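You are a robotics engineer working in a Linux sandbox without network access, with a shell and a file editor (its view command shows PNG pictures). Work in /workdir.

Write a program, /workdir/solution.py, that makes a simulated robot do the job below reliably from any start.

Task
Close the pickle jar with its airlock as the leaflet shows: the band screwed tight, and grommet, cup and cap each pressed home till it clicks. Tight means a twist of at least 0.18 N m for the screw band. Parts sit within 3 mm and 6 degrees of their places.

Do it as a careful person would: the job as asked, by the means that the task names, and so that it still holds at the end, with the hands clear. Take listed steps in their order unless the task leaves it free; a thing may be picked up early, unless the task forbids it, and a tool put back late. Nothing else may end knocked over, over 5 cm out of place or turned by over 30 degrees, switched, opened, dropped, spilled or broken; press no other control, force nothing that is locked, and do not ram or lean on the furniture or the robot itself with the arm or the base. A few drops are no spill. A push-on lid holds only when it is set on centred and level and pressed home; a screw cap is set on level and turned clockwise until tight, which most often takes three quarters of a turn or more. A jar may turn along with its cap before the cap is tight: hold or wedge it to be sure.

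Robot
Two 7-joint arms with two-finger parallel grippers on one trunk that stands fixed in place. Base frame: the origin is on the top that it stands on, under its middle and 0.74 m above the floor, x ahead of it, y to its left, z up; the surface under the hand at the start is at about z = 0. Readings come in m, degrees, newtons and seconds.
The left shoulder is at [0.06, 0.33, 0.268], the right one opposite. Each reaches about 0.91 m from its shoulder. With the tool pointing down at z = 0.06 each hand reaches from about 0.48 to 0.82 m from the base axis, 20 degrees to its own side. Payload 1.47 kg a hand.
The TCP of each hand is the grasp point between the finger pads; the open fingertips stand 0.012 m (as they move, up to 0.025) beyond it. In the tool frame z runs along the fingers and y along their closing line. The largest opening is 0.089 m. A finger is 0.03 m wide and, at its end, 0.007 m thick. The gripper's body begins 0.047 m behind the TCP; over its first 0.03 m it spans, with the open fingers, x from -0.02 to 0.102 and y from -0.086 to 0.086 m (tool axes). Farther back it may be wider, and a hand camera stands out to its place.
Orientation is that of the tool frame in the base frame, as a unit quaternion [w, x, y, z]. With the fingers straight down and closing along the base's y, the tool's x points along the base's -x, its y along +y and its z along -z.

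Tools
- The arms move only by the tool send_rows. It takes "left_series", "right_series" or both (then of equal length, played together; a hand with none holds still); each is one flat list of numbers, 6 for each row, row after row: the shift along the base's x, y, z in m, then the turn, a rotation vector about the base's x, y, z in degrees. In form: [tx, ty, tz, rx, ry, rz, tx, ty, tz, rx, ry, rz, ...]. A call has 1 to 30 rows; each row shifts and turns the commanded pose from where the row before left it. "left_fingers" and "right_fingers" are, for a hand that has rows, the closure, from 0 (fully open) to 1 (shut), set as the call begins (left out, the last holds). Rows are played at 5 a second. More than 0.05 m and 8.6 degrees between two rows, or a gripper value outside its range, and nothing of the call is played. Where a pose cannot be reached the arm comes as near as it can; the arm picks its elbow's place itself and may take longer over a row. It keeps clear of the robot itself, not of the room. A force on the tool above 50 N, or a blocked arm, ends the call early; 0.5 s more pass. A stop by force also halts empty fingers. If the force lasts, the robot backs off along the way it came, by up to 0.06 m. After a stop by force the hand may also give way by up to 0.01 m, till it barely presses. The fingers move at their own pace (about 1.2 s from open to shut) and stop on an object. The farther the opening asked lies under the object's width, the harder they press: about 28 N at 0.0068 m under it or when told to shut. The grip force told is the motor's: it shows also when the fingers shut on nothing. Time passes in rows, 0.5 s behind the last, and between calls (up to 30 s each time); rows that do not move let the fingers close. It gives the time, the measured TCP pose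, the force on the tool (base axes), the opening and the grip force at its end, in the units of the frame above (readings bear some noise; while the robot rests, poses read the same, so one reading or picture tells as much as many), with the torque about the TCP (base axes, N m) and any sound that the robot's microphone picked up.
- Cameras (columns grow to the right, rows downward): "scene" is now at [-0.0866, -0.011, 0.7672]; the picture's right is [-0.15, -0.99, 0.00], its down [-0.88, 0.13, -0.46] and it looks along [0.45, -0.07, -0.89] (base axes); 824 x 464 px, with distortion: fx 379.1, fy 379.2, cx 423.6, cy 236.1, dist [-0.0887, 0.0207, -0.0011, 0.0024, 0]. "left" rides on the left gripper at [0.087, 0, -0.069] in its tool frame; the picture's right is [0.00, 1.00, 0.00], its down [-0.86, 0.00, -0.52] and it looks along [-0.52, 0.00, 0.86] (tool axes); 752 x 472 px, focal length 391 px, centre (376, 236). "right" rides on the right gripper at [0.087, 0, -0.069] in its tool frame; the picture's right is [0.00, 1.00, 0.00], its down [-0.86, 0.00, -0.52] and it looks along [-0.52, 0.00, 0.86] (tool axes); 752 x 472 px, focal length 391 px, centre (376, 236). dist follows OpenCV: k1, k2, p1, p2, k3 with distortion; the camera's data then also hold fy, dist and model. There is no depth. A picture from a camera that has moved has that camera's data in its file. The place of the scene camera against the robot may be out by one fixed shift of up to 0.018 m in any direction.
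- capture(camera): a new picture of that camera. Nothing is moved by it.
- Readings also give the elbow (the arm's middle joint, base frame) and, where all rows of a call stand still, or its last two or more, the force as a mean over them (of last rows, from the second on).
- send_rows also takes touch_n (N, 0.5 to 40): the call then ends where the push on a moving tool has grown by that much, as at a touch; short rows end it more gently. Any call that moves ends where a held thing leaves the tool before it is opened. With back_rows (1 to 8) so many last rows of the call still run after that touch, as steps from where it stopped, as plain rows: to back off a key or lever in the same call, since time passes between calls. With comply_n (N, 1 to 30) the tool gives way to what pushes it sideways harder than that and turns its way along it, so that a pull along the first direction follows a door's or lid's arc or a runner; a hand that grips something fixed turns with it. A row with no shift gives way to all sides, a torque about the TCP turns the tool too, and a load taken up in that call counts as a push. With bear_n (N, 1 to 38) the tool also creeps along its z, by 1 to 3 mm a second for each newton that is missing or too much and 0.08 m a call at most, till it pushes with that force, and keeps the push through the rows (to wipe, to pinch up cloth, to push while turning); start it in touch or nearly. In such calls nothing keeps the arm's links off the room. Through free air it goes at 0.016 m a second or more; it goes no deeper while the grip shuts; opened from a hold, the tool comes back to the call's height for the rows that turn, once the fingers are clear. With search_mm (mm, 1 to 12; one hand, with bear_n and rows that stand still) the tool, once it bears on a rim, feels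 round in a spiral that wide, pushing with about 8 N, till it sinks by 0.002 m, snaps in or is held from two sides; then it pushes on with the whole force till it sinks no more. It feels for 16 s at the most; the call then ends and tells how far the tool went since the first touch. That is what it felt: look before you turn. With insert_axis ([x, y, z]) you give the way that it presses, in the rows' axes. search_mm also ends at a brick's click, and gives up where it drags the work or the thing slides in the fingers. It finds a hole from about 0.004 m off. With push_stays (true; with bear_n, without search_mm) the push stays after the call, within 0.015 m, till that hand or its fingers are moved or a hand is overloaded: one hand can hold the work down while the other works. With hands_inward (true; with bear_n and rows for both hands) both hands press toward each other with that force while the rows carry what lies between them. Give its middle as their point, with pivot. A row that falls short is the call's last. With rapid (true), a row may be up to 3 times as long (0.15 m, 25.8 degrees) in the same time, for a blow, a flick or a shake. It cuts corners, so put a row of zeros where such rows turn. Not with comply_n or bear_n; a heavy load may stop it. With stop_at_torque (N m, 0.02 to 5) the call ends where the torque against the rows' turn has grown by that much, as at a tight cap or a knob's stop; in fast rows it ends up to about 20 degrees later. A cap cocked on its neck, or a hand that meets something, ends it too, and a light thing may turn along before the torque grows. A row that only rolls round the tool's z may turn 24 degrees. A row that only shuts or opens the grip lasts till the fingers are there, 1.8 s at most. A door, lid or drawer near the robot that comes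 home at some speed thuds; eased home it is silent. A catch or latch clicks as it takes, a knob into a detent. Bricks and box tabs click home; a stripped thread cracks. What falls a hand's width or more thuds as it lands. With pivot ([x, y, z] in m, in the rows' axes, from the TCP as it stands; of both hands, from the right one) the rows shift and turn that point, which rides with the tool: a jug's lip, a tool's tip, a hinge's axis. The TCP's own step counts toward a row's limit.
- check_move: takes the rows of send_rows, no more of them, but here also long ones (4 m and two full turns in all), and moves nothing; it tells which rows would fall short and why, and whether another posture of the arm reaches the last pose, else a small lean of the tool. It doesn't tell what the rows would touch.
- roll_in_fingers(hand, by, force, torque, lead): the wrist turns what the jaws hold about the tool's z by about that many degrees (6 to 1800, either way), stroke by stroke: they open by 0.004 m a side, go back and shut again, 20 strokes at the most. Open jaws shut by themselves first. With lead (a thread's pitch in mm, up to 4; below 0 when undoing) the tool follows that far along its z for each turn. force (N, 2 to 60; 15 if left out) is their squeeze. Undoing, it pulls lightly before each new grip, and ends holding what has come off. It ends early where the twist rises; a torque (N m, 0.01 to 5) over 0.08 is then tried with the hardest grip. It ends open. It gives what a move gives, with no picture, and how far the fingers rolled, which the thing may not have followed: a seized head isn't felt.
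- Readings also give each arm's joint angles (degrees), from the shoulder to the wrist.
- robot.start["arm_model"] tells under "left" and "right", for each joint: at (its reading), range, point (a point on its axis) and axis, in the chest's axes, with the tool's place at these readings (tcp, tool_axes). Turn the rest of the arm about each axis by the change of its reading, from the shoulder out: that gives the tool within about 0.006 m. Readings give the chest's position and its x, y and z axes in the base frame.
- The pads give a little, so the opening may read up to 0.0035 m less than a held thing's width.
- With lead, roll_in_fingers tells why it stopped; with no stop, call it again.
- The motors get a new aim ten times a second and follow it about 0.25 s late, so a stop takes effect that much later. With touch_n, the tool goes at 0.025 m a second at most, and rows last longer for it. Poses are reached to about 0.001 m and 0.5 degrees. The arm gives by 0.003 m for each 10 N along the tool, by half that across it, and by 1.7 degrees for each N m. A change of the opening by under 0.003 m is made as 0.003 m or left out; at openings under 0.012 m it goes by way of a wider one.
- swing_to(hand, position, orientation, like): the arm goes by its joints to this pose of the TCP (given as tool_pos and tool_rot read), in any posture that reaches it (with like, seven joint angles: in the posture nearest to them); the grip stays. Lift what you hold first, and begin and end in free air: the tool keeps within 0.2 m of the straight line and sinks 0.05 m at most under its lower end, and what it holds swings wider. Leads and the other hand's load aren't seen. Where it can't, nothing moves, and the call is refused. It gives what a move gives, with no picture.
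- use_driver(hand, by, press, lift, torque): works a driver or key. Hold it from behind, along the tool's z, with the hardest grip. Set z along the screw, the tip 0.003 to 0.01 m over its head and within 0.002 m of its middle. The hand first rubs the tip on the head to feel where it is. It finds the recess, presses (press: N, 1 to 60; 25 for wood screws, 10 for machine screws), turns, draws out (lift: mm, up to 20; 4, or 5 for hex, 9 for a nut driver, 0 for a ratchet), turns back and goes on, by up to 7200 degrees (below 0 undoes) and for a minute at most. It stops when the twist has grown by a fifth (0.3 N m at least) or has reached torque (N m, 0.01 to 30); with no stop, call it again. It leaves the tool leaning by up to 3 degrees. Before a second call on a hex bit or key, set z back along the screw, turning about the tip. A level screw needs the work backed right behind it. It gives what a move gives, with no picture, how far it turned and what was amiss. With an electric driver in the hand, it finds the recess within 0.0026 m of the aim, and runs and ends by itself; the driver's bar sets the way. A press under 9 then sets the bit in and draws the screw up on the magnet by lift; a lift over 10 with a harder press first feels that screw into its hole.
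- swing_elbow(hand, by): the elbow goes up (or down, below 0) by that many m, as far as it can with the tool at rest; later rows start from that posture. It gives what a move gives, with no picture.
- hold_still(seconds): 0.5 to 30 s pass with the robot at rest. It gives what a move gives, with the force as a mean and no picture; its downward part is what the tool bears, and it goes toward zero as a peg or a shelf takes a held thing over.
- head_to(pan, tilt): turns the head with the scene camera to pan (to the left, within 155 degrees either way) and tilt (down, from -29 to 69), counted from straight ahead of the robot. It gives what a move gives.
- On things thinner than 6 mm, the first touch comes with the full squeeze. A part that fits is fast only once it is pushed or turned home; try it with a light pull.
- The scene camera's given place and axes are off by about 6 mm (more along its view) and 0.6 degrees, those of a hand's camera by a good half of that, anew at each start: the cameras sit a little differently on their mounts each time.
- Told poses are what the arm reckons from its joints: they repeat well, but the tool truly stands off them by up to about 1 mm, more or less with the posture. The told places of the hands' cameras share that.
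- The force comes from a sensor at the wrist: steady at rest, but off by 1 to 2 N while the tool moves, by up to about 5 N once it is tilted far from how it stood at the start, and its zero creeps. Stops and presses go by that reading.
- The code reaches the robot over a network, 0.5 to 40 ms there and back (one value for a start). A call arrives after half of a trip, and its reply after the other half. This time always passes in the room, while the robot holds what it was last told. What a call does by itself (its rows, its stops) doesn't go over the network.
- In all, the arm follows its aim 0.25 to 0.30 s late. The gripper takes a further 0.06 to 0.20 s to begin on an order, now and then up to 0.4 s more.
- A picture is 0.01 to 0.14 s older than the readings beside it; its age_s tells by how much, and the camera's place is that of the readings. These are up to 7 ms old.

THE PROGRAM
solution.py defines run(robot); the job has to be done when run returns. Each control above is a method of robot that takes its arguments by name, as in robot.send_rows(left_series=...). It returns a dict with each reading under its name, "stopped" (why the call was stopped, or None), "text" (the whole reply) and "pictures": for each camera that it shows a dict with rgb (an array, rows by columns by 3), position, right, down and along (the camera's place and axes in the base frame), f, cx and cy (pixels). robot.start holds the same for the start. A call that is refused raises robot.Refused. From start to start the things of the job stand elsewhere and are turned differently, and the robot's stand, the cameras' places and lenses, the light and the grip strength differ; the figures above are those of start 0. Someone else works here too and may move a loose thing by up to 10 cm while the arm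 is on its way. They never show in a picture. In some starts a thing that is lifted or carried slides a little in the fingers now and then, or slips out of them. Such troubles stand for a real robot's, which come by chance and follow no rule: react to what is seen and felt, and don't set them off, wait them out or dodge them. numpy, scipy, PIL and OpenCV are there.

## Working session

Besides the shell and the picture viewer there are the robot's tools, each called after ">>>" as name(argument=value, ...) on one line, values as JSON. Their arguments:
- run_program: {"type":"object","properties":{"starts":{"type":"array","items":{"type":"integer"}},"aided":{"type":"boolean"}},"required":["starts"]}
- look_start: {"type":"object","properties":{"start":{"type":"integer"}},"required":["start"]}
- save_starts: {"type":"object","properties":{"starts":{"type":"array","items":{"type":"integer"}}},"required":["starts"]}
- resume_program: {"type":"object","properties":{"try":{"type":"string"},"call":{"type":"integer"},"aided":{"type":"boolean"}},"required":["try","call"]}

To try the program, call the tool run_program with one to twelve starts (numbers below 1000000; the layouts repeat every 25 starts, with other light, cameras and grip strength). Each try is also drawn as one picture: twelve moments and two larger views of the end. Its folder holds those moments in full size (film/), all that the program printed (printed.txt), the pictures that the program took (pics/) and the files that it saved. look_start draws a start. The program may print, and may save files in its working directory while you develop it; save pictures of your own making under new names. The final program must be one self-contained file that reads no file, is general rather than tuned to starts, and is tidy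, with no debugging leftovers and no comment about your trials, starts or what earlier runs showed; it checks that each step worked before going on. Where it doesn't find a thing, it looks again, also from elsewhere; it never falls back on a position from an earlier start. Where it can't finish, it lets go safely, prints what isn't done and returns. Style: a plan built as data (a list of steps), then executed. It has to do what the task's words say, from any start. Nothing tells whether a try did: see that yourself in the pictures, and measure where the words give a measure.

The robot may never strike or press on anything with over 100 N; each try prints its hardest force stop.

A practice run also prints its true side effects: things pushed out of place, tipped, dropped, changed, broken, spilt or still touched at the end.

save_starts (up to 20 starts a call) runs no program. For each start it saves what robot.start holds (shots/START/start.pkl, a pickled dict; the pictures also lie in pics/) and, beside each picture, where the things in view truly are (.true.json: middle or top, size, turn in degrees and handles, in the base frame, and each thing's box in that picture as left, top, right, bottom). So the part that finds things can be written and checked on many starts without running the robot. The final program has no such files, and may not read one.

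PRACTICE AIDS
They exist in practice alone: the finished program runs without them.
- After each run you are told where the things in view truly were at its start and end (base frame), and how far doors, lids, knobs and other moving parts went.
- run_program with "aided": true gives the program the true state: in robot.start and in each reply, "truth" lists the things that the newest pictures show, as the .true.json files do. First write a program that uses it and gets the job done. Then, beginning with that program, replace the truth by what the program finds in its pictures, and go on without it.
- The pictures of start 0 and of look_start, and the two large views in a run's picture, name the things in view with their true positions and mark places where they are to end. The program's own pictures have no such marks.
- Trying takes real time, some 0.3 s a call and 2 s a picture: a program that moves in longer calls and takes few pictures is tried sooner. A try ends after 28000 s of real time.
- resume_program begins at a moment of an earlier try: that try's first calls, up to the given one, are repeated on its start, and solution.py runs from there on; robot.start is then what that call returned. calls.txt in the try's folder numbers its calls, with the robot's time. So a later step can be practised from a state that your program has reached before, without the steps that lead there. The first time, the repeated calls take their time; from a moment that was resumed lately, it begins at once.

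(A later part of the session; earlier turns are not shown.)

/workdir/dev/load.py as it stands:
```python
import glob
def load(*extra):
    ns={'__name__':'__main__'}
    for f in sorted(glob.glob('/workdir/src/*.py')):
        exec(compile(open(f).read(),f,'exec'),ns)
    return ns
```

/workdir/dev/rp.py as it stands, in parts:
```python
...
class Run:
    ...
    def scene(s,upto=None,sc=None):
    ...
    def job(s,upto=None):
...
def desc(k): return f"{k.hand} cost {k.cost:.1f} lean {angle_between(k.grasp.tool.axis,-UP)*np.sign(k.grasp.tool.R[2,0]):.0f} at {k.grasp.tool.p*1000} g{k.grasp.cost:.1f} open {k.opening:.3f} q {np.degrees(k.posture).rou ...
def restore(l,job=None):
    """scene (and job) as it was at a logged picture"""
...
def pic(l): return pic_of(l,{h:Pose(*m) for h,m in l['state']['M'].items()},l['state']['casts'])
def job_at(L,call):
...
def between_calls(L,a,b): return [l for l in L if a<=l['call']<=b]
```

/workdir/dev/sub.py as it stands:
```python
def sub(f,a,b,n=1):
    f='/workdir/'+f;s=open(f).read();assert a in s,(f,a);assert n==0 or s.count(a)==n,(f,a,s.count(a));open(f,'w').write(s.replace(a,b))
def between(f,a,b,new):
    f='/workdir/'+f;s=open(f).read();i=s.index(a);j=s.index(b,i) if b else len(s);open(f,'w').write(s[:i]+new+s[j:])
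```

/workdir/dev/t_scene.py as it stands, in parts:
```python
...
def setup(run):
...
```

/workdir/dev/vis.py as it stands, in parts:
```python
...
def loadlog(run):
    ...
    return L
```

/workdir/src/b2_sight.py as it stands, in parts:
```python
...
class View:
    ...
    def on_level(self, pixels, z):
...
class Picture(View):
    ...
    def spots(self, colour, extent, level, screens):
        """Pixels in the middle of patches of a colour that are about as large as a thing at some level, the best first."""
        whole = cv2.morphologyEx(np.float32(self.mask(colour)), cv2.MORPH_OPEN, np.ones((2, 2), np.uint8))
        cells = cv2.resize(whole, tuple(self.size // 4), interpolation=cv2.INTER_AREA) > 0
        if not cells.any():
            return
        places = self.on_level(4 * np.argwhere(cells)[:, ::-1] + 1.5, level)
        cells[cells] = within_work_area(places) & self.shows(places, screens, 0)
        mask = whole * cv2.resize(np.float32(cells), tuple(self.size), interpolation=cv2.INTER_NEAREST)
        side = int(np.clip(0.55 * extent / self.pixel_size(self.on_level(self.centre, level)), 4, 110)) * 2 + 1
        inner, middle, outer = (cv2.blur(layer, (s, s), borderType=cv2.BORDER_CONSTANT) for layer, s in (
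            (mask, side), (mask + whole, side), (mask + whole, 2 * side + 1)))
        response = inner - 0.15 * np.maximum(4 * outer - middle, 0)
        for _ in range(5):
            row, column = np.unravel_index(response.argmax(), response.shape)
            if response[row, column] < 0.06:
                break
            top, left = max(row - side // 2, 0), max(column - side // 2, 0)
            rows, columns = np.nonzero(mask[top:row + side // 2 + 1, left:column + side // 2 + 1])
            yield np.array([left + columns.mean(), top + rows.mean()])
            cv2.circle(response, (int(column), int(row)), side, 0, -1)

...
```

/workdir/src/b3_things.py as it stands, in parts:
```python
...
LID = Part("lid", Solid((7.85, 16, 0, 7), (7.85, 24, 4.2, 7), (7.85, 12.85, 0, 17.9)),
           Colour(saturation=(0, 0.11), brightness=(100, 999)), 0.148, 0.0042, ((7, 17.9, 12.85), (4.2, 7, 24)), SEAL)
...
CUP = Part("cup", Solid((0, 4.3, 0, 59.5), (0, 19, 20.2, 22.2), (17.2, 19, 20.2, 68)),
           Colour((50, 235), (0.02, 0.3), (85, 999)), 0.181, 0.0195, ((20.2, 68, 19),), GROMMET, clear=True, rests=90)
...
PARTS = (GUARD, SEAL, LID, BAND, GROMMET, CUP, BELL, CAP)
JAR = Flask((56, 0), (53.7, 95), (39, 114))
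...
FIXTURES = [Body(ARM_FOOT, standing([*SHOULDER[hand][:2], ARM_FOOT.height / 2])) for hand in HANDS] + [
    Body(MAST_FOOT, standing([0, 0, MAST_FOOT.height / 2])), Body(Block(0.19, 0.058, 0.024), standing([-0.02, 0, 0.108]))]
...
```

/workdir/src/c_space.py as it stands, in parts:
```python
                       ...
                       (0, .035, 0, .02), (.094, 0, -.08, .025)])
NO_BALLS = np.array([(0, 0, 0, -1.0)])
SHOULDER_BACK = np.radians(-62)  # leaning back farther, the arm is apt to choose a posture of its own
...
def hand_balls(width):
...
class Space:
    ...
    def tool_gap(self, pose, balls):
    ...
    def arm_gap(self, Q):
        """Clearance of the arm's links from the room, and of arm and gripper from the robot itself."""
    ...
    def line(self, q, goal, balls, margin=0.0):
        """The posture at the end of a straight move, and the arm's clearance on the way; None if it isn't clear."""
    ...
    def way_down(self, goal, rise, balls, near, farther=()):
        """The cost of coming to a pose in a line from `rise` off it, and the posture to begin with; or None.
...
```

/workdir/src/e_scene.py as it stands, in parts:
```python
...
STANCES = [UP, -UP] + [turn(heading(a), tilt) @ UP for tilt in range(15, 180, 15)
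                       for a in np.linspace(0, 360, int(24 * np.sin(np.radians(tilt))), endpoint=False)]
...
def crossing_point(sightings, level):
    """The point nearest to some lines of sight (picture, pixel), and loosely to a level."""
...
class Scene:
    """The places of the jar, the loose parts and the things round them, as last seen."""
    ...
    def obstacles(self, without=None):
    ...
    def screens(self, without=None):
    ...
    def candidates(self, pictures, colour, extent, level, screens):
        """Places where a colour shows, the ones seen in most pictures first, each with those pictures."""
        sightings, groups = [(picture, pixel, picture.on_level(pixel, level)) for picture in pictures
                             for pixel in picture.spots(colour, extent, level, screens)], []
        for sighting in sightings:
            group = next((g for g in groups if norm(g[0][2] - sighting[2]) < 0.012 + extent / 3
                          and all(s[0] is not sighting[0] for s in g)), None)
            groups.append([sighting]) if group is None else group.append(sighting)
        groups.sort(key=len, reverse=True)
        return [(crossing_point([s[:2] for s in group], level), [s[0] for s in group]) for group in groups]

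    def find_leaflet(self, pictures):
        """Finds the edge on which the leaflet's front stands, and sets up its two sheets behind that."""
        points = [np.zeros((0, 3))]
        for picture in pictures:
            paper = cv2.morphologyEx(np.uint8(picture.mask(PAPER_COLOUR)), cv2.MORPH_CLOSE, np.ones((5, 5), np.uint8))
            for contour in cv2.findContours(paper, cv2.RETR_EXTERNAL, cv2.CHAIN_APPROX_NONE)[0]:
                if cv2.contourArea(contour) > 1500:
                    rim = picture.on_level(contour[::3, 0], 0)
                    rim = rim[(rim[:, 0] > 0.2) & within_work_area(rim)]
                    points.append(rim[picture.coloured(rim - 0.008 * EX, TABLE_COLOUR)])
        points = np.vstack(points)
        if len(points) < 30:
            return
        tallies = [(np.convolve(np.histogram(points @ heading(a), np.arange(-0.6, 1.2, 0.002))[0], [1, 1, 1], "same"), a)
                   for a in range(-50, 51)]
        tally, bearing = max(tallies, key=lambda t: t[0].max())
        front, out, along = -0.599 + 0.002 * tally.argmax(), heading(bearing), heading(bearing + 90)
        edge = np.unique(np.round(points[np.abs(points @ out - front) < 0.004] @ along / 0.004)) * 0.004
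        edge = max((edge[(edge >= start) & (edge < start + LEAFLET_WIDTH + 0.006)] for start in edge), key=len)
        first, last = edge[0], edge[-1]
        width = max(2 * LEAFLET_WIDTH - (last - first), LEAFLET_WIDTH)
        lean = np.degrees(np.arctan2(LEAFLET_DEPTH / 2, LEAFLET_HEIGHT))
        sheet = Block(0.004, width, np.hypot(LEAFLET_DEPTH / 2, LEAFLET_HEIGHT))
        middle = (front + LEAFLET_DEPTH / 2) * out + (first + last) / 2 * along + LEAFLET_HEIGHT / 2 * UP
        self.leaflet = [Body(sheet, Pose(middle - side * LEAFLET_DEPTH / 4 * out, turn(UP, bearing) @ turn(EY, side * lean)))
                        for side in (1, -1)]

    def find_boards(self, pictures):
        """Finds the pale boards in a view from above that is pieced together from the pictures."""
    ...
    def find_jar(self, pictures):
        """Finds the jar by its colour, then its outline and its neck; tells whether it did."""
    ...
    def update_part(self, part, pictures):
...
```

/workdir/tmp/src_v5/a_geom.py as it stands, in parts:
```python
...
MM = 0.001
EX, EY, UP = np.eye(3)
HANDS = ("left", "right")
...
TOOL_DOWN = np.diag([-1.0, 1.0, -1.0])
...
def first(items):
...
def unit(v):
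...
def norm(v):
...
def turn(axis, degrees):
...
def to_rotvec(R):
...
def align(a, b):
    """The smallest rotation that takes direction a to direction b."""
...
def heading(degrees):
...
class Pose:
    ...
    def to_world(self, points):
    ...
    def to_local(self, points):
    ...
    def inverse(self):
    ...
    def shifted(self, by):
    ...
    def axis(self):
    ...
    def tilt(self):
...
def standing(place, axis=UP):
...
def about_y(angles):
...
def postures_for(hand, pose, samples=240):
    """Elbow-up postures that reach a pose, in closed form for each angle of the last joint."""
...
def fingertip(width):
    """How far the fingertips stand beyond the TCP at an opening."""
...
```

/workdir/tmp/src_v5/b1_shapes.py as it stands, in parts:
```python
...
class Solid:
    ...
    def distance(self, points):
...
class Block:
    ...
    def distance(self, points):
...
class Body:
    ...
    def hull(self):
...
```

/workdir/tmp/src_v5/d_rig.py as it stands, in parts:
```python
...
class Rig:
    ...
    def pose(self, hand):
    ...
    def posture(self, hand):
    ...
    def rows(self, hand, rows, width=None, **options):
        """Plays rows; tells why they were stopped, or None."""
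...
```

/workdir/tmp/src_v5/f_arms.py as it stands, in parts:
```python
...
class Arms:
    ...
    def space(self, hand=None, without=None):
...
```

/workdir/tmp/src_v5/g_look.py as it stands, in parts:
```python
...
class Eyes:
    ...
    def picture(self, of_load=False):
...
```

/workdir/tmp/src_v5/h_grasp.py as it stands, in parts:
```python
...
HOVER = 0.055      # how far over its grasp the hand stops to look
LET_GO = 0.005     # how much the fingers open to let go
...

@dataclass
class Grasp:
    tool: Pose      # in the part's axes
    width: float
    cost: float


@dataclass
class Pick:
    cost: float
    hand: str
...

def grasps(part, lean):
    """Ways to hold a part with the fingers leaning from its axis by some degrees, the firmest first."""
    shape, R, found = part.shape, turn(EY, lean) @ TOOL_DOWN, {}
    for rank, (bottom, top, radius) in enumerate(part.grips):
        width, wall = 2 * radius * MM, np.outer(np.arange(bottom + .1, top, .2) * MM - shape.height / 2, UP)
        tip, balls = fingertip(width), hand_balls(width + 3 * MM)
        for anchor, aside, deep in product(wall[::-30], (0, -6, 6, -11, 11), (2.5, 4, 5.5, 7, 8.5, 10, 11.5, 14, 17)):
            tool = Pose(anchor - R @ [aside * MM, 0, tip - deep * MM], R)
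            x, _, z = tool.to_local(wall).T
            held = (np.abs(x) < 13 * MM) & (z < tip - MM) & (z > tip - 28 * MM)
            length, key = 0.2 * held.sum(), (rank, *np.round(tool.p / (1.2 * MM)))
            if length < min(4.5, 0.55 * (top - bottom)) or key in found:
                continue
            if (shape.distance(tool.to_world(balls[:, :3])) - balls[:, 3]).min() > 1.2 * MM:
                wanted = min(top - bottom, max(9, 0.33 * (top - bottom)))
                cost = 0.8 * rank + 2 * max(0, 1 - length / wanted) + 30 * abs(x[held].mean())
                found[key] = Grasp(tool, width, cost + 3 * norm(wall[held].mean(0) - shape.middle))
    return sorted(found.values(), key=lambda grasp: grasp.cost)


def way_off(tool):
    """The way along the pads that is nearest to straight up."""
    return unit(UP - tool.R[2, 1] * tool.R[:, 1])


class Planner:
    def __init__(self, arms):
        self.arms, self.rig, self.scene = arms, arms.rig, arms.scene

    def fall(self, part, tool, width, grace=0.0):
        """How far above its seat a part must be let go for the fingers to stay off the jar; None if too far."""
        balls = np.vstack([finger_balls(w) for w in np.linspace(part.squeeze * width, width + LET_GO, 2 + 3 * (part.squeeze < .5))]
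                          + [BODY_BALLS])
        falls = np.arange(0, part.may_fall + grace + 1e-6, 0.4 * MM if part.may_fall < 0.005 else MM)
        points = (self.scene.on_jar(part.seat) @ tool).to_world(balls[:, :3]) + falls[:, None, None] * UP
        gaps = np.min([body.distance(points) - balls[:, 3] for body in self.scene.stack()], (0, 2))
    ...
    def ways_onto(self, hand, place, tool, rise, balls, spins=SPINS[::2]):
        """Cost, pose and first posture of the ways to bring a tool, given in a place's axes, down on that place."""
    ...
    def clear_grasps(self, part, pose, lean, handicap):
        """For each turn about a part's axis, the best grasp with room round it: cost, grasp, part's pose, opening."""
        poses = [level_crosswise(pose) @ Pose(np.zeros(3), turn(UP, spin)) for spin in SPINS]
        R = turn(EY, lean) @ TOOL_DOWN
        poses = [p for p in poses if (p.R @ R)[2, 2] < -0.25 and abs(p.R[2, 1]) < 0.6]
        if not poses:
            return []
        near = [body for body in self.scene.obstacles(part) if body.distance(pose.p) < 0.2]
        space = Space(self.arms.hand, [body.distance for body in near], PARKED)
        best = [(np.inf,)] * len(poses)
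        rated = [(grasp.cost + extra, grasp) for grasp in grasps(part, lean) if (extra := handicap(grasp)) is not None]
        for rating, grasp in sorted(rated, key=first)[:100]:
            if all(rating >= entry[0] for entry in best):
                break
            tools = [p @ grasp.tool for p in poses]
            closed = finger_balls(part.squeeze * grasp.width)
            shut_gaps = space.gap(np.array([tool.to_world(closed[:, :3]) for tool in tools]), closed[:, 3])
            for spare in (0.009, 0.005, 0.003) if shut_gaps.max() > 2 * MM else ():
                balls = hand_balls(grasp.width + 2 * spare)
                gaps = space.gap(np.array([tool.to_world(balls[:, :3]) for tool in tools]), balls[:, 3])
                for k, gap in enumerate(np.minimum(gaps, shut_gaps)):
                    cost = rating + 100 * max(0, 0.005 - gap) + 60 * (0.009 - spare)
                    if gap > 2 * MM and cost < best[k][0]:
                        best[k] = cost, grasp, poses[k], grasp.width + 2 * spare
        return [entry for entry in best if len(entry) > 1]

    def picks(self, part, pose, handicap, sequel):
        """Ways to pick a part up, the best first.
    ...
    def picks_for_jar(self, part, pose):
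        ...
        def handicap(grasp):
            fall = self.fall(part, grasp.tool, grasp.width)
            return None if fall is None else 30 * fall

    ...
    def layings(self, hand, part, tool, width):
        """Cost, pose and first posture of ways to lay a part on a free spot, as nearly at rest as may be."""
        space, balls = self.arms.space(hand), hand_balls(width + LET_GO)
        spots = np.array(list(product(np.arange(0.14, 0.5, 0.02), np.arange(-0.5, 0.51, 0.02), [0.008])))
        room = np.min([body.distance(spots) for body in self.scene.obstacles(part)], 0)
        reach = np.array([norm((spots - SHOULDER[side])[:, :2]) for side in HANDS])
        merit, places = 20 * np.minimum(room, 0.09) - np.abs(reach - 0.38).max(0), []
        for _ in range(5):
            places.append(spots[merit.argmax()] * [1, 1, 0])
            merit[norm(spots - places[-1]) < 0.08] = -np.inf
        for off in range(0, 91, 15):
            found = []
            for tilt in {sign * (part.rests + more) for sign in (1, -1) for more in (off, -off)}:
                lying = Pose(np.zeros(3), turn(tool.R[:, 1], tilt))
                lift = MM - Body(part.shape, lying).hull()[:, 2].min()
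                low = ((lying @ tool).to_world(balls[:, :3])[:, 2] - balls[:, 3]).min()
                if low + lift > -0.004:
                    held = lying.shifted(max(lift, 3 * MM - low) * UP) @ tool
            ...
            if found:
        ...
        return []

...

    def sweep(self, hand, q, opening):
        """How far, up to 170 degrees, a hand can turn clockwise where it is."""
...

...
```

```bash
cd /workdir; grep -A2 -E "^start(26|65|43)" tmp/s0.txt tmp/s1.txt | cut -c1-260; cat dev/common.py; cat > dev/t20.py <<'E'
from t_scene import *
ims=[]
for run in ('025_start26','026_start65'):
    L,M,casts,P,T=setup(run);sc=Scene();sc.find_leaflet(P);sc.find_jar(P);sc.find_boards(P);t=T.get('airlock lid');print(t and t['centre'])
    print([(np.round(c[0]*1000),len(c[1])) for c in sc.candidates(P,LID.colour,.048,.017,sc.screens())])
E
cd dev; OMP_NUM_THREADS=1 python3 t20.py
```

```text
tmp/s0.txt:start26 leaf [4.9 1.1] -0 w0.42 jar [-0.1  0.1] -0 boards 0.9 S 0.3 t2.2
tmp/s0.txt-     guard 0.8/1/0.80 seal 0.4/0/0.87 lid NONE band 0.6/0/0.80 grommet 0.8/1/0.87 cup 0.8/-0/0.79 bell 0.3/0/0.91 cap 0.6/-0/0.74
tmp/s0.txt-   near guard 1.0/0/0.80 seal 0.4/2/0.89 lid 1.0/0/0.84 band 0.5/0/0.73 grommet 0.3/2/0.82 cup 1.1/0/0.77 bell 1.0/1/0.91 cap 0.5/0/0.74  t33.7
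--
tmp/s0.txt:start65 leaf [ 5.7 -8.1] -0 w0.42 jar [-0.6 -0.3] 0 boards 1.5 S 0.4 t1.8
tmp/s0.txt-     guard 1.8/0/0.79 seal 1.5/0/0.89 lid NONE band 1.2/0/0.81 grommet 1.0/1/0.90 cup 0.6/-1/0.78 bell 3.2/1/0.89 cap 1.6/4/0.79
tmp/s0.txt-   near  t16.9
--
tmp/s1.txt:start43 leaf [ 2.5 -3.1] 0 w0.42 jar [-0.7 -2.6] -0 boards 4.4 S 0.8 t2.2
tmp/s1.txt-     guard 5.9/2/0.84!! seal 4.3/1/0.88!! lid 5.4/0/0.88!! band 1.0/0/0.86 grommet 3.6/1/0.83 cup 3.8/0/0.75 bell 4.1/-1/0.81!! cap 5.5/2/0.84!!
tmp/s1.txt-   near guard 1.0/0/0.76 seal 0.6/0/0.88 lid 1.4/0/0.76 band 1.0/0/0.83 grommet 1.7/4/0.77 cup 1.6/-0/0.81 bell 1.8/1/0.84 cap 0.9/1/0.71  t27.3
import sys,pickle,time
sys.path.insert(0,'/workdir/dev')
from load import load
globals().update({k:v for k,v in load().items() if not k.startswith('__')})
PARKQ=PARKED
CAMP=np.array([.087,0,-.069]);CAMA=np.array([-.518,0,.855])
def brief(rig,h):
    L=rig.state
    ex=' | '.join(l for l in rig.reply['text'].split('\n') if not l.startswith(('time_s','left_','right_','chest','head pan','left joints allow','right joints allow')))
    return f"t={L['time_s']} p={L[h+'_tool_pos']} F={L[h+'_force']} M={L[h+'_moment']} w={L[h+'_width']} g={L[h+'_gripper_force']} {ex}"
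def truth_obstacles(truth,skip=()):
    obs=[]
    for t in truth:
        if t['name'] in skip or 'yaw' not in t: continue
        c=np.array(t['centre']);R=turn(UP,t['yaw']);half=np.array(t['size'])/2
        if t['tilt']>5: half=np.array([half.max(),half.max(),(t['foot_top_z'][1]-t['foot_top_z'][0])/2])
        if 'leaflet' in t['name']:
            def f(P,c=c,R=R,half=half):
                L=(P-c)@R
                return np.maximum(box_distance(L,half),-(L[...,1]+half[1])*.9+(L[...,2]+half[2])*.35)
            obs.append(f)
        elif t['name']=='airlock board':
            obs.append(lambda P,c=c*[1,1,0],R=R:box_distance((P-c)@R,[.16,.04,.01]))
            k=c*[1,1,0]+R[:,0]*.045*np.sign(R[1,0])
            obs.append(lambda P,k=k:box_distance(P-k,[.013,.013,.024]))
        else: obs.append(lambda P,c=c,R=R,half=half:box_distance((P-c)@R,half))
    return obs
class Dev:
    def __init__(s,robot):
        s.rig=Rig(robot);s.log=[];s.rng=np.random.default_rng(0);s.truth={};s.frozen=set()
        s.note(robot.start)
    def note(s,r):
        for t in r.get('truth') or []:
            if t['name'] not in s.frozen: s.truth[t['name']]=t
    def space(s,h,skip=()): return Space(h,truth_obstacles(s.truth.values(),skip),s.rig.posture(OTHER[h]))
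    def goq(s,h,q):
        r=s.space(h).route(s.rig.posture(h),q,hand_balls(s.rig.width(h)),s.rng)
        return r is not None and s.rig.swing_through(h,r)
    def go(s,h,pose,margin=.008,maxcost=3):
        sp=s.space(h)
        if sp.tool_gap(pose,hand_balls(s.rig.width(h)))<margin: return False
        for c,q in sp.postures(pose,s.rig.posture(h)):
            if c<maxcost and s.goq(h,q): return True
        return False
    def cap(s,h,tag=''):
        r=s.rig.robot.capture(camera=h);s.note(r)
        pic=dict(r['pictures'][h]);pic['png']=cv2.imencode('.png',pic.pop('rgb'))[1]
        s.log.append(dict(tag=tag,hand=h,pic=pic,read={k:v for k,v in s.rig.state.items() if k not in('pictures','text','truth','arm_model')},truth=r.get('truth')))
    def save(s): pickle.dump(s.log,open('log.pkl','wb'))
def view(target,az,off,dist):
    R=turn(UP,az)@turn(EY,31-off)@TOOL_DOWN
    return Pose(np.array(target)-R@CAMA*dist-R@CAMP,R)
def down(az): return turn(UP,az)@TOOL_DOWN
def plan_line(d,h,a,b,skip=(),width=None,margin=.001):
    """postures at a from which the line to b works"""
    sp=d.space(h,skip);out=[]
    balls=hand_balls(width if width is not None else d.rig.width(h))
    g=min(sp.tool_gap(a.toward(b,s),balls) for s in (0,.5,.8,1))
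    if g<margin: return []
    for c,q in sp.postures(a,d.rig.posture(h)):
        P=follow_line(h,q,b)
        if P is not None and sp.arm_gap(P).min()>0: out.append((c+30*max(0,.01-g),q))
    return out
def best_line(d,hands,pairs,skip=(),width=None,margin=.001):
    o=[(c,h,q,a,b) for h in hands for a,b in pairs for c,q in plan_line(d,h,a,b,skip,width,margin)]
    return sorted(o,key=lambda x:x[0])
def dpick(d,name,tipz,wopen,wgrip,hands=HANDS,azs=range(0,360,15),centre=None,wthing=None):
    rig=d.rig;t=d.truth[name];c=np.array(t['centre'] if centre is None else centre,float)
    p=np.r_[c[:2],tipz+fingertip(wthing or wgrip)]
    pairs=[(Pose(p+[0,0,.05],down(az)),Pose(p,down(az))) for az in azs]
    for cost,h,q,a,b in best_line(d,hands,pairs,[name],wopen):
        rig.fingers(h,wopen)
        if not d.goq(h,q): continue
        rig.line(h,a);d.cap(h,name+'|hover')
        rig.line(h,b,.008);print(name,'down',brief(rig,h),(rig.pose(h).p-b.p)*1000)
        d.cap(h,name+'|open')
        d.frozen.add(name);d.truth.pop(name)
        rig.fingers(h,wgrip);print(name,'grip',brief(rig,h))
        rig.line(h,a);d.cap(h,name+'|held');print(name,'up',brief(rig,h))
        return h,q,a,b
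    raise RuntimeError('no pick '+name)
def tru(d,h,tag,*names):
    d.cap(h,tag);print('   truth',tag,[(t['name'],t['centre'],t['tilt'],t['yaw']) for t in d.log[-1]['truth'] if any(n in t['name'] for n in names)])
def over(d,h,xy,ztop,zlow,azs=range(0,360,30),R=None):
    pairs=[(Pose(np.r_[xy,ztop],r),Pose(np.r_[xy,zlow],r)) for r in ([down(az) for az in azs] if R is None else R)]
    for cost,h,q,a,b in best_line(d,[h],pairs,['pickle jar']):
        if d.goq(h,q):
            d.rig.line(h,a);return a,b
    raise RuntimeError('no way over')
def resume(robot,n=0):
    from layouts import truth
    d=Dev(robot);T=truth(n)
    for k,t in T.items(): d.truth.setdefault(k,t)
    return d
if 0:
  pass
"""
def _swing(self,hand,q):
    pose = tool_pose(hand, q)
    x, y, z, w = Rotation.from_matrix(pose.R).as_quat()
    q0=self.posture(hand)
    try:
        reply = self.call("swing_to", hand=hand, position=as_list(pose.p), orientation=as_list([w, x, y, z]),like=as_list(np.degrees(q)))
    except self.robot.Refused as e:
        print('REFUSED',np.degrees(q0).round(),np.degrees(q).round(),pose.p.round(3),str(e)[:300]);return False
    if reply['stopped']: print('STOPPED',reply['stopped'])
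    if np.abs(self.posture(hand)-q).max()>.2: print('OFF',np.degrees(q0).round(),np.degrees(q).round(),np.degrees(self.posture(hand)).round())
    return reply["stopped"] is None
Rig.swing=_swing
"""
[0.216, 0.434, 0.019]
[(array([303., -64.,  23.]), 4), (array([ 113., -329.,    8.]), 4), (array([  93., -292.,    5.]), 3), (array([113., 329.,   7.]), 3), (array([ 92., 292.,   5.]), 2), (array([217., 435.,  16.]), 2), (array([ 98., 367.,   5.]), 2), (array([  95., -366.,    4.]), 2), (array([527., 325.,  17.]), 1), (array([465., 327.,  17.]), 1), (array([434.,  59.,  17.]), 1), (array([442.,  23.,  17.]), 1), (array([459., -57.,  17.]), 1)]
[0.182, 0.395, 0.019]
[(array([ 113., -327.,    7.]), 4), (array([ 268., -137.,   23.]), 4), (array([  92., -289.,    6.]), 3), (array([ 91., 293.,   4.]), 2), (array([111., 333.,   6.]), 2), (array([181., 396.,  16.]), 2), (array([ 96., 369.,   1.]), 2), (array([  97., -365.,    4.]), 2), (array([376., 260.,  17.]), 1), (array([509., 296.,  17.]), 1), (array([450., 297.,  17.]), 1), (array([ 509., -130.,   17.]), 1), (array([ 294., -134.,   17.]), 1)]
```

```bash
cd /workdir; cat > tmp/e1.py <<'E'
import sys;sys.path.insert(0,'/workdir/dev')
from sub import *
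sub('src/b2_sight.py','"""Pixels in the middle of patches of a colour that are about as large as a thing at some level, the best first."""','"""The middles and merits of patches of a colour that are about as large as a thing at some level."""')
sub('src/b2_sight.py','yield np.array([left + columns.mean(), top + rows.mean()])','yield np.array([left + columns.mean(), top + rows.mean()]), response[row, column]')
between('src/e_scene.py','        """Places where a colour shows','    def find_leaflet','''        """Places where a colour shows, the clearest first, each with the pictures that show it."""
        sightings, groups = [(picture, pixel, picture.on_level(pixel, level), merit) for picture in pictures
                             for pixel, merit in picture.spots(colour, extent, level, screens + FIXTURES)], []
        for sighting in sightings:
            group = next((g for g in groups if norm(g[0][2] - sighting[2]) < 0.012 + extent / 3
                          and all(s[0] is not sighting[0] for s in g)), None)
            groups.append([sighting]) if group is None else group.append(sighting)
        groups.sort(key=lambda group: -sum(s[3] for s in group))
        return [(crossing_point([s[:2] for s in group], level), [s[0] for s in group]) for group in groups]

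''')
E
python3 tmp/e1.py; cat >> dev/t20.py <<'E'
from rp import *
L=loadlog('037_start1014')
for a,b in ((117,121),(123,141),(144,165),(167,169),(172,178)):
    ls=between_calls(L,a,b)
    if not ls: continue
    sc=restore(ls[0]);sc.loose.pop(LID,None);print(a,b,len(ls),sc.update_part(LID,[pic(l) for l in ls]),LID in sc.loose and (sc.loose[LID].p*1000,sc.loose[LID].tilt))
E
cd dev; export OMP_NUM_THREADS=1; python3 t20.py;  (python3 t_scene.py 0 > ../tmp/s0.txt 2>&1 & python3 t_scene.py 1 > ../tmp/s1.txt 2>&1; wait); cat ../tmp/s0.txt ../tmp/s1.txt | grep -oE "^start[0-9]+|[a-z]+ [^ ]*!!|[a-z]+ NONE|NOJAR|Error.*| t[0-9.]+$" | tr '\n' ' '
```

```text
[0.216, 0.434, 0.019]
[(array([217., 435.,  16.]), 2), (array([303., -64.,  23.]), 4), (array([  96., -292.,    6.]), 3), (array([ 94., 292.,   5.]), 2), (array([527., 325.,  17.]), 1), (array([  95., -367.,    3.]), 2), (array([ 98., 367.,   2.]), 2), (array([ 114., -331.,    9.]), 3), (array([114., 329.,   8.]), 3), (array([465., 327.,  17.]), 1), (array([433., -59.,  52.]), 2), (array([434.,  59.,  17.]), 1), (array([442.,  23.,  17.]), 1)]
[0.182, 0.395, 0.019]
[(array([181., 396.,  16.]), 2), (array([  93., -289.,    7.]), 3), (array([ 268., -137.,   23.]), 4), (array([ 95., 293.,   7.]), 2), (array([509., 296.,  17.]), 1), (array([ 114., -327.,    8.]), 4), (array([  98., -365.,    5.]), 2), (array([ 97., 369.,   1.]), 2), (array([113., 333.,   8.]), 2), (array([ 509., -130.,   17.]), 1), (array([376., 260.,  17.]), 1), (array([450., 297.,  17.]), 1), (array([  73., -386.,   17.]), 1), (array([ 294., -134.,   17.]), 1)]
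117 121 2 True (array([428.6, 135.7,  20.1]), np.float64(66.75892712166609))
123 141 7 True (array([ 320.3, -163.1,    8.9]), np.float64(0.0001245711553196467))
144 165 7 False False
167 169 2 True (array([ 319.1, -164. ,    9. ]), np.float64(0.00021521661779562825))
172 178 3 True (array([ 319.9, -162.4,    8.9]), np.float64(0.00014360647225166183))
start26  t1.9  t25.3 start34  t2.2  t31.3 start39  t2.2 bell 2.8/8/0.92!!  t31.0 start52  t2.1 cup 4.0/-0/0.64!!  t33.5 start56  t1.9  t31.6 start60  t2.0  t24.5 start65  t2.1  t13.2 start69  t2.0 bell 4.0/12/0.97!!  t28.4 start73  t1.9  t27.8 start29  t2.0  t25.8 start36  t1.9  t28.8 start43  t2.2 guard 5.9/2/0.84!! seal 4.3/1/0.88!! lid 5.4/0/0.88!! bell 4.1/-1/0.81!! cap 5.5/2/0.84!!  t26.3 start53  t2.0  t31.9 start58  t2.1  t27.1 start62  t1.9  t24.6 start66  t1.8 cap 3.3/6/0.66!!  t31.7 start71  t2.0  t24.9 start74  t1.8  t25.6 
```

```bash
cd /workdir; cat > tmp/e1.py <<'E'
import sys;sys.path.insert(0,'/workdir/dev')
from sub import *
f='src/h_grasp.py'
sub(f,'''    width: float
    cost: float

''','''    width: float
    cost: float
    firm: bool      # whether it will do for more than turning the part over

''')
between(f,'def grasps(part, lean):','def way_off','''def grasps(part, lean):
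    """Ways to hold a part with the fingers leaning from its axis by some degrees, the firmest first."""
    shape, R, found = part.shape, turn(EY, lean) @ TOOL_DOWN, {}
    for rank, (bottom, top, radius) in enumerate(part.grips):
        width, wall = 2 * radius * MM, np.outer(np.arange(bottom + .1, top, .2) * MM - shape.height / 2, UP)
        tip, balls = fingertip(width), hand_balls(width + 3 * MM)
        anchors = wall[::-30] if abs(lean) <= 90 else wall[::30]
        for anchor, aside, deep in product(anchors, (0, -6, 6, -11, 11, -13.5, 13.5), (2.5, 4, 3.2, 5.5, 7, 8.5, 10, 11.5, 14, 17)):
            tool = Pose(anchor - R @ [aside * MM, 0, tip - deep * MM], R)
            x, _, z = tool.to_local(wall).T
            inside = np.minimum.reduce([15.5 * MM - np.abs(x), 2.5 * (tip - z), z - tip + 30.5 * MM])
            touched, length = inside > 0, 0.2 * (inside > 2.5 * MM).sum()
            firm = length >= min(4.5, 0.55 * (top - bottom))
            key = (rank, firm, *np.round(tool.p / (1.2 * MM)))
            if 0.2 * touched.sum() < min(3, 0.8 * (top - bottom)) or key in found:
                continue
            if (shape.distance(tool.to_world(balls[:, :3])) - balls[:, 3]).min() > 1.2 * MM:
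                wanted = min(top - bottom, max(9, 0.33 * (top - bottom)))
                cost = 0.8 * rank + 2 * max(0, 1 - length / wanted) + 30 * abs(x[touched].mean())
                found[key] = Grasp(tool, width, cost + 3 * norm(wall[touched].mean(0) - shape.middle), firm)
    return sorted(found.values(), key=lambda grasp: grasp.cost)


def releases(part, tool, width):
    """Costs, and poses of the tool over a spot of the table, for letting go of a part at each tilt."""
    tilts, balls = np.arange(-180, 180, 5), np.vstack([hand_balls(width + LET_GO), WRIST_BALL])
    turns = about_y(np.radians(tilts))
    lift = MM - (part.shape.hull @ turns[:, 2].T).min(0)
    fall = np.maximum(3 * MM - (tool.to_world(balls[:, :3]) @ turns[:, 2].T - balls[:, 3:]).min(0) - lift, 0)
    off = np.abs(np.abs(tilts) - part.rests)
    costs = off / 60 + np.clip((off - 65) / 10, 0, 4) + fall / 0.008
    return [(costs[k], Pose((lift[k] + fall[k]) * UP, turns[k]) @ tool) for k in np.argsort(costs) if fall[k] < 0.025]


''')
sub('src/c_space.py','NO_BALLS = ','WRIST_BALL = np.array([(0, 0, -.172, .058)])\nNO_BALLS = ')
sub(f,'''            fall = self.fall(part, grasp.tool, grasp.width)
            return None if fall is None else 30 * fall''','''            fall = self.fall(part, grasp.tool, grasp.width) if grasp.firm else None
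            return None if fall is None else 30 * fall''')
between(f,'        for off in range(0, 91, 15):','    def sweep','''        ranked = releases(part, tool, width)
        for _, held in ranked[:2] + ranked[2::4]:
            found = [way for place in places for way in self.ways_onto(hand, standing(place), held, 0.06, balls)
                     if space.tool_gap(way[1], balls) > 2 * MM]
            if found:
                return sorted(found, key=first)
        return []

    def picks_for_table(self, part, pose):
        """Ways to pick up a part that can't go on the jar as it lies, so as to lay it down better."""
        def handicap(grasp):
            ranked = releases(part, grasp.tool, grasp.width)
            return ranked[0][0] if ranked else None

        return self.picks(part, pose, handicap, lambda hand, grasp, _: 0.0)

''')
sub(f,'sorted(rated, key=first)[:100]','sorted(rated, key=first)[:250]')
E
python3 tmp/e1.py
cat > dev/t21.py <<'E'
from rp import *
N={p.name:p for p in PARTS}
for run,call,name in (('037_start1000',149,'seal'),('037_start1001',127,'seal'),('037_start1009',83,'seal'),('037_start1020',102,'seal'),('037_start1004',336,'cup'),('037_start1018',135,'lid'),('037_start1014',178,'lid'),('037_start1007',283,'grommet'),('037_start1022',334,'grommet'),('037_start1022',214,'band'),('037_start1022',54,'guard')):
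    L=loadlog(run);job=job_at(L,call);part=N[name];sc=job.scene
    sc.update_part(part,[pic(l) for l in [l for l in L if l['call']<=call][-3:]]);pose=sc.loose[part];t=time.time()
    out=f'{run} {name} {pose.p*1000} {pose.tilt:.0f}'
    k=job.planner.picks_for_jar(part,pose)
    if k: out+=' JAR '+desc(k[0])
    else:
        out+=' %.0fs'%(time.time()-t);k=job.planner.picks_for_table(part,pose)
        if k:
            g=k[0].grasp;c,held=releases(part,g.tool,g.width)[0];job.arms.hand=k[0].hand;w=job.planner.layings(k[0].hand,part,g.tool,g.width)
            at=w and w[0][1]@g.tool.inverse()
            out+=f' TABLE {desc(k[0])[:60]} w {g.width:.3f} firm {g.firm} rel {c:.1f} {(held@g.tool.inverse()).tilt:.0f} '+(f'laid {at.tilt:.0f} fall {Body(part.shape,at).hull()[:,2].min()*1000:.0f}' if w else 'NOLAY')
        elif hasattr(job.planner,'rakings'):
            r=job.planner.rakings(part,pose);out+=f' RAKE {len(r)} '+(f'{r[0].hand} cost {r[0].cost:.1f} shift {r[0].shift*1000} axis {r[0].start.axis} y {r[0].start.R[:,1]} tip {(r[0].start.to_world(UP*.024)-pose.p*[1,1,0])*1000}' if r else '')
    print(out,'%.0fs'%(time.time()-t),flush=True)
E
cd dev; OMP_NUM_THREADS=1 python3 t21.py
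```

```text
037_start1000 seal [300.6 -42.   21.1] 75 2s TABLE left cost 5.4 lean 60 at [10.9  0.  25.6] g2.4 open 0.066 q  w 0.048 firm False rel 0.0 0 laid 0 fall 1 3s
037_start1001 seal [330.5 265.1   3.7] 180 1s TABLE left cost 14.7 lean -135 at [ -5.6  -0.  -28.5] g3.2 open 0. w 0.039 firm False rel 4.6 95 laid 95 fall 1 6s
037_start1009 seal [ 283.2 -247.2    9.9] 166 1s TABLE right cost 17.5 lean 180 at [  6.   -0.  -23.7] g1.8 open 0. w 0.039 firm True rel 5.8 110 laid 110 fall 1 4s
037_start1020 seal [ 360.  -204.2    3.9] 180 1s 3s
037_start1004 cup [ 174.9 -333.7   18.8] 90 7s 13s
037_start1018 lid [ 68.1 -49.2   8.9] 0 JAR left cost 5.2 lean -30 at [-4.5  0.  28.5] g1.1 open 0.044 q [ 70.  17.  12. 119.   8.  72.  19.] 1s
037_start1014 lid [ 319.9 -162.4    8.9] 0 1s 4s
037_start1007 grommet [ 379.6 -474.5    8.5] 180 1s TABLE right cost 12.3 lean -120 at [-13.9  -0.  -20.9] g1.8 open 0 w 0.023 firm False rel 4.0 80 laid 80 fall 10 7s
037_start1022 grommet [ 407.2 -437.7    8.4] 180 1s TABLE right cost 12.3 lean -120 at [-13.9  -0.  -20.9] g1.8 open 0 w 0.023 firm False rel 4.0 80 laid 80 fall 10 7s
037_start1022 band [180.3   5.    8.4] 180 7s TABLE right cost 9.5 lean -120 at [-11.1  -0.  -21.7] g0.5 open 0. w 0.055 firm True rel 2.6 75 laid 75 fall 4 16s
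037_start1022 guard [271.6 -10.1  20.1] 131 1s TABLE right cost 6.1 lean -90 at [-21.4  -0.  -13.6] g1.0 open 0.0 w 0.039 firm True rel 0.9 50 laid 50 fall 1 4s
```

```bash
cd /workdir; sed -i 's|np.clip((off - 65) / 10, 0, 4) + fall / 0.008|np.clip((off - 70) / 4, 0, 7.5) + fall / 0.008|; s|if fall\[k\] < 0.025\]|if fall[k] < 0.03]|' src/h_grasp.py
cat > dev/t20.py <<'E'
from rp import *
L=loadlog('037_start1004');job=job_at(L,336);sc=job.scene;part=CUP;pose=sc.loose[part];print(pose.axis,sc.jar.p*1000,[b.pose.p*1000 for b in sc.boards])
for lean in range(-165,181,15):
    for cost,g,spun,op in job.planner.clear_grasps(part,pose,lean,lambda g:0):
        tool=spun@g.tool;o=f'{lean} {cost:.1f} ax {tool.axis} x {tool.R[:,0]}'
        for h in HANDS:
            sp=job.arms.space(h);Q=postures_for(h,tool);Q2=Q[Q[:,1]>SHOULDER_BACK]
            o+=f' {h} {len(Q)} {len(Q2)} '+('%.0f'%(sp.arm_gap(Q2).max()*1000) if len(Q2) else '')
        print(o)
E
cd dev; OMP_NUM_THREADS=1 python3 t20.py
```

```text
[-0.  1.  0.] [ 272.7 -145.4   -0. ] [array([ 231.5, -405.3,    4.8]), array([ 231.5, -360.3,   16.8]), array([245.4, 119.6,   4.9])]
-75 0.5 ax [ 0.  -0.3 -1. ] x [ 0.  -1.   0.3] left 66 57 -33 right 124 107 -38
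-60 0.4 ax [ 0.2 -0.5 -0.8] x [-0.1 -0.9  0.5] left 216 183 -26 right 120 103 -31
-45 0.8 ax [ 0.2 -0.7 -0.7] x [-0.2 -0.7  0.7] left 350 327 -29 right 170 168 -34
-30 0.6 ax [ 0.2 -0.9 -0.5] x [-0.2 -0.5  0.8] left 294 290 -22 right 179 179 -27
60 0.4 ax [ 0.2 -0.5 -0.8] x [ 0.1  0.9 -0.5] left 210 177 -26 right 110 93 -31
75 0.5 ax [ 0.  -0.3 -1. ] x [-0.   1.  -0.3] left 58 49 -33 right 114 97 -38
150 0.6 ax [ 0.1  0.9 -0.5] x [-0.2  0.5  0.8] left 0 0  right 182 182 -31
```

```bash
cd /workdir; cat > tmp/e1.py <<'E'
import sys;sys.path.insert(0,'/workdir/dev')
from sub import *
f='src/h_grasp.py'
sub(f,'''def grasps(part, lean):''','''@dataclass
class Rake:
    cost: float
    hand: str
    start: Pose         # of the tool, with the shut fingertips behind the part or in it
    shift: np.ndarray
    posture: np.ndarray


def grasps(part, lean):''')
sub(f,'''    def sweep(self''','''    def ways_out(self, part, pose):
        """Shifts over the table that take a part to where it is less hemmed in, each with what it gains."""
        others, hull, found = self.scene.obstacles(part), Body(part.shape, pose).hull() + MM * UP, []
        weights = np.array([min(body.hull()[:, 2].max() / 0.1, 1) for body in others])
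        for bearing in range(0, 360, 15):
            shifts = np.outer(np.arange(0, 0.081, 0.01), heading(bearing))
            gaps = np.min([body.distance(hull + shifts[:, None]).min(1) for body in others], 0)
            free = (gaps > min(gaps[0], 0) - 2.5 * MM) & (np.abs((pose.p + shifts)[:, 0] - 0.3) < max(0.22, abs(pose.p[0] - 0.3) + MM))
            crowding = weights @ np.exp([-body.distance(pose.p + shifts) / 0.05 for body in others])
            gains = (1 - crowding / crowding[0]) * np.cumprod(free)
            if gains.max() > 0.05:
                found.append((gains.max(), shifts[gains.argmax()]))
        return sorted(found, key=first, reverse=True)

    def rakings(self, part, pose):
        """Ways to push or pull a part out of a tight spot with the shut fingertips, the best first."""
        body, balls, space = Body(part.shape, pose), hand_balls(0), self.arms.space(without=part)
        turns = np.array([align(UP, axis) @ turn(UP, roll) @ TOOL_DOWN for axis in STANCES if axis[2] > 0.45
                          for roll in range(0, 360, 30)])
        points, tips = balls[:, :3] @ turns.transpose(0, 2, 1), balls[:, 2] > 0
        lowest = np.where(tips, points[..., 2] - balls[:, 3], np.inf)
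        nearly = lowest < lowest.min(1, keepdims=True) + MM
        toes = (points * nearly[..., None]).sum(1) / nearly.sum(1)[:, None] * [1, 1, 0] + lowest.min(1)[:, None] * UP
        bottom, top = np.percentile(body.hull()[:, 2], (0, 100))
        options, found = [], []
        for (gain, shift), level in product(self.ways_out(part, pose)[:8], np.linspace(bottom + 3 * MM, top - 4 * MM, 3)):
            places = pose.p * [1, 1, 0] + level * UP + np.outer(np.arange(-0.056, 0.03, 0.002), unit(shift))
            tools = places - toes[:, None]
            gaps = (body.distance(tools[:, :, None] + points[:, None, tips]) - balls[tips, 3]).min(-1)
            k, at = np.nonzero((gaps[:, :-3] > 1.8 * MM) & (gaps[:, 1:-2] <= 1.8 * MM) & (gaps[:, 2:-1] < gaps[:, :-3] - 2.6 * MM))
            for share in (1, 0.5):
                room = np.min([space.gap(tools[k, at, None] + points[k] + s * share * shift, balls[:, 3]) for s in (0, .5, 1)], 0)
                costs = 2 * turns[k, 2, 2] - 6 * gain * share + 40 * (level - bottom) + 300 * np.maximum(0, 0.006 - room)
                options += [(cost, Pose(tools[i, j], turns[i]), share * shift)
                            for cost, i, j, gap in zip(costs, k, at, room) if gap > 2 * MM]
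        options.sort(key=first)
        for (cost, start, shift), hand in product(options[:40] + options[40::max(1, len(options) // 160)], HANDS):
            space = self.arms.space(hand, part)
            way = space.way_down(start, HOVER * unit(UP - start.axis), balls, self.rig.posture(hand), [.04] * 2)
            down = way and space.line(way[1], start, NO_BALLS)
            if down and space.line(down[0], start.shifted(shift), balls):
                found.append(Rake(cost + way[0], hand, start, shift, way[1]))
                if len(found) == 12:
                    break
        return sorted(found, key=lambda rake: rake.cost)

    def sweep(self''')
E
python3 tmp/e1.py; cd dev; sed -i 's/^for run,call,name in (\(.*\)):$/for run,call,name in (\1)[:int(sys.argv[1])]:/' t21.py; OMP_NUM_THREADS=1 python3 t21.py 8
```

```text
037_start1000 seal [300.6 -42.   21.1] 75 2s TABLE left cost 5.4 lean 60 at [10.9  0.  25.6] g2.4 open 0.066 q  w 0.048 firm False rel 0.0 0 laid 0 fall 1 3s
037_start1001 seal [330.5 265.1   3.7] 180 1s TABLE left cost 16.6 lean 150 at [ -0.9  -0.  -29.1] g3.2 open 0.0 w 0.039 firm False rel 5.8 80 laid 80 fall 16 6s
037_start1009 seal [ 283.2 -247.2    9.9] 166 1s TABLE right cost 21.0 lean 180 at [  6.   -0.  -23.7] g1.8 open 0. w 0.039 firm True rel 9.3 110 laid 110 fall 1 3s
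037_start1020 seal [ 360.  -204.2    3.9] 180 1s RAKE 0  22s
037_start1004 cup [ 174.9 -333.7   18.8] 90 6s RAKE 12 right cost -2.0 shift [-20.7 -77.3   0. ] axis [-0.5  0.5 -0.7] y [-0.1 -0.9 -0.5] tip [ 2.2 57.4 29.3] 20s
037_start1018 lid [ 68.1 -49.2   8.9] 0 JAR left cost 5.2 lean -30 at [-4.5  0.  28.5] g1.1 open 0.044 q [ 70.  17.  12. 119.   8.  72.  19.] 1s
037_start1014 lid [ 319.9 -162.4    8.9] 0 1s RAKE 0  21s
037_start1007 grommet [ 379.6 -474.5    8.5] 180 1s TABLE right cost 12.8 lean 135 at [  7.   -0.  -30.9] g2.5 open 0. w 0.014 firm False rel 3.7 70 laid 70 fall 21 6s
```

```bash
cd /workdir; cat > dev/t20.py <<'E'
from rp import *
import inspect
N={p.name:p for p in PARTS}
for run,call,name in (('037_start1020',102,'seal'),('037_start1014',178,'lid')):
    L=loadlog(run);job=job_at(L,call);part=N[name];sc=job.scene
    sc.update_part(part,[pic(l) for l in [l for l in L if l['call']<=call][-3:]]);pose=sc.loose[part]
    print(pose.p*1000,'jar',sc.jar.p*1000,np.degrees(to_rotvec(sc.jar.R))[2],'leaf',sc.leaflet[0].pose.p*1000,sc.leaflet[0].pose.R[:,0],sc.leaflet[0].shape.half*1000,[round(b.distance(pose.p)*1000) for b in sc.obstacles(part)])
    print([(round(g,2),s*1000) for g,s in job.planner.ways_out(part,pose)])
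    balls=hand_balls(0);space=job.arms.space(without=part)
    turns=np.array([align(UP, axis) @ turn(UP, roll) @ TOOL_DOWN for axis in STANCES if axis[2] > 0.2 for roll in range(0, 360, 15)])
    pts=balls[:,:3]@turns.transpose(0,2,1)
    for dy in(0,.012,-.012,.03,-.03):
        tip=pose.p*[1,1,0]+[0,dy,0]
        P=pts-(turns[:,:,2]*.025)[:,None];low=(P[...,2]-balls[:,3])[:,balls[:,2]>0].min(1);P=P+tip+(.004-low)[:,None,None]*UP
        g=np.min([o(P)-balls[:,3] for o in space.obstacles],0).min(1);g=np.where((P[...,2]-balls[:,3]).min(1)>.002,g,-1);k=g.argmax();print(dy,'best gap %.1f'%(g[k]*1000),turns[k][:,2],turns[k][:,1],(g>.002).sum())
E
cd dev; OMP_NUM_THREADS=1 python3 t20.py
```

```text
[ 360.  -204.2    3.9] jar [ 274.9 -212.4   -0. ] 82.22993421036779 leaf [449.6 -99.9 133.5] [ 0.9 -0.  -0.3] [  2. 210. 142.] [38, 215, 124, 228, 125, 298, 373, 151, 168, 296, 399, 27, 128, 130, 547, 259, 362, 347]
[(np.float64(0.41), array([80.,  0.,  0.])), (np.float64(0.39), array([ 77.3, -20.7,   0. ])), (np.float64(0.38), array([77.3, 20.7,  0. ])), (np.float64(0.31), array([ 69.3, -40. ,   0. ])), (np.float64(0.29), array([69.3, 40. ,  0. ])), (np.float64(0.22), array([ 0., 80.,  0.])), (np.float64(0.15), array([ 56.6, -56.6,   0. ])), (np.float64(0.12), array([56.6, 56.6,  0. ])), (np.float64(0.1), array([20.7, 77.3,  0. ])), (np.float64(0.06), array([ -0., -80.,   0.]))]
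0 best gap 6.4 [-0.  -0.9 -0.5] [-0.9  0.3 -0.4] 2
0.012 best gap 7.7 [-0.  -0.7 -0.7] [-1.   0.2 -0.2] 8
-0.012 best gap 4.4 [ 0.   0.9 -0.5] [0.9 0.2 0.4] 2
0.03 best gap 11.5 [-0.  -0.7 -0.7] [-0.9  0.4 -0.4] 31
-0.03 best gap 13.4 [ 0.   0.7 -0.7] [-0.5 -0.6 -0.6] 12
[ 319.9 -162.4    8.9] jar [ 238.5 -165.5   -0. ] -1.3548495862278611 leaf [428.2 -52.6 133.5] [ 0.9 -0.2 -0.3] [  2. 210. 142.] [27, 203, 128, 229, 145, 394, 150, 301, 411, 140, 25, 122, 124, 141, 491, 243, 307, 292]
[(np.float64(0.5), array([ 77.3, -20.7,   0. ])), (np.float64(0.5), array([80.,  0.,  0.])), (np.float64(0.46), array([ 69.3, -40. ,   0. ])), (np.float64(0.46), array([77.3, 20.7,  0. ])), (np.float64(0.37), array([ 56.6, -56.6,   0. ])), (np.float64(0.36), array([69.3, 40. ,  0. ])), (np.float64(0.3), array([ 0., 80.,  0.])), (np.float64(0.26), array([20.7, 77.3,  0. ])), (np.float64(0.21), array([ 40. , -69.3,   0. ])), (np.float64(0.18), array([56.6, 56.6,  0. ])), (np.float64(0.14), array([40. , 69.3,  0. ]))]
0 best gap 1.9 [-0.  -0.9 -0.5] [-0.9  0.3 -0.4] 0
0.012 best gap 7.6 [-0.  -0.9 -0.5] [-0.9  0.3 -0.4] 7
-0.012 best gap 5.1 [ 0.   0.7 -0.7] [-0.3 -0.7 -0.7] 1
0.03 best gap 12.3 [-0.  -0.9 -0.5] [-1.  0. -0.] 32
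-0.03 best gap 4.0 [ 0.   0.7 -0.7] [-0.3 -0.7 -0.7] 6
```

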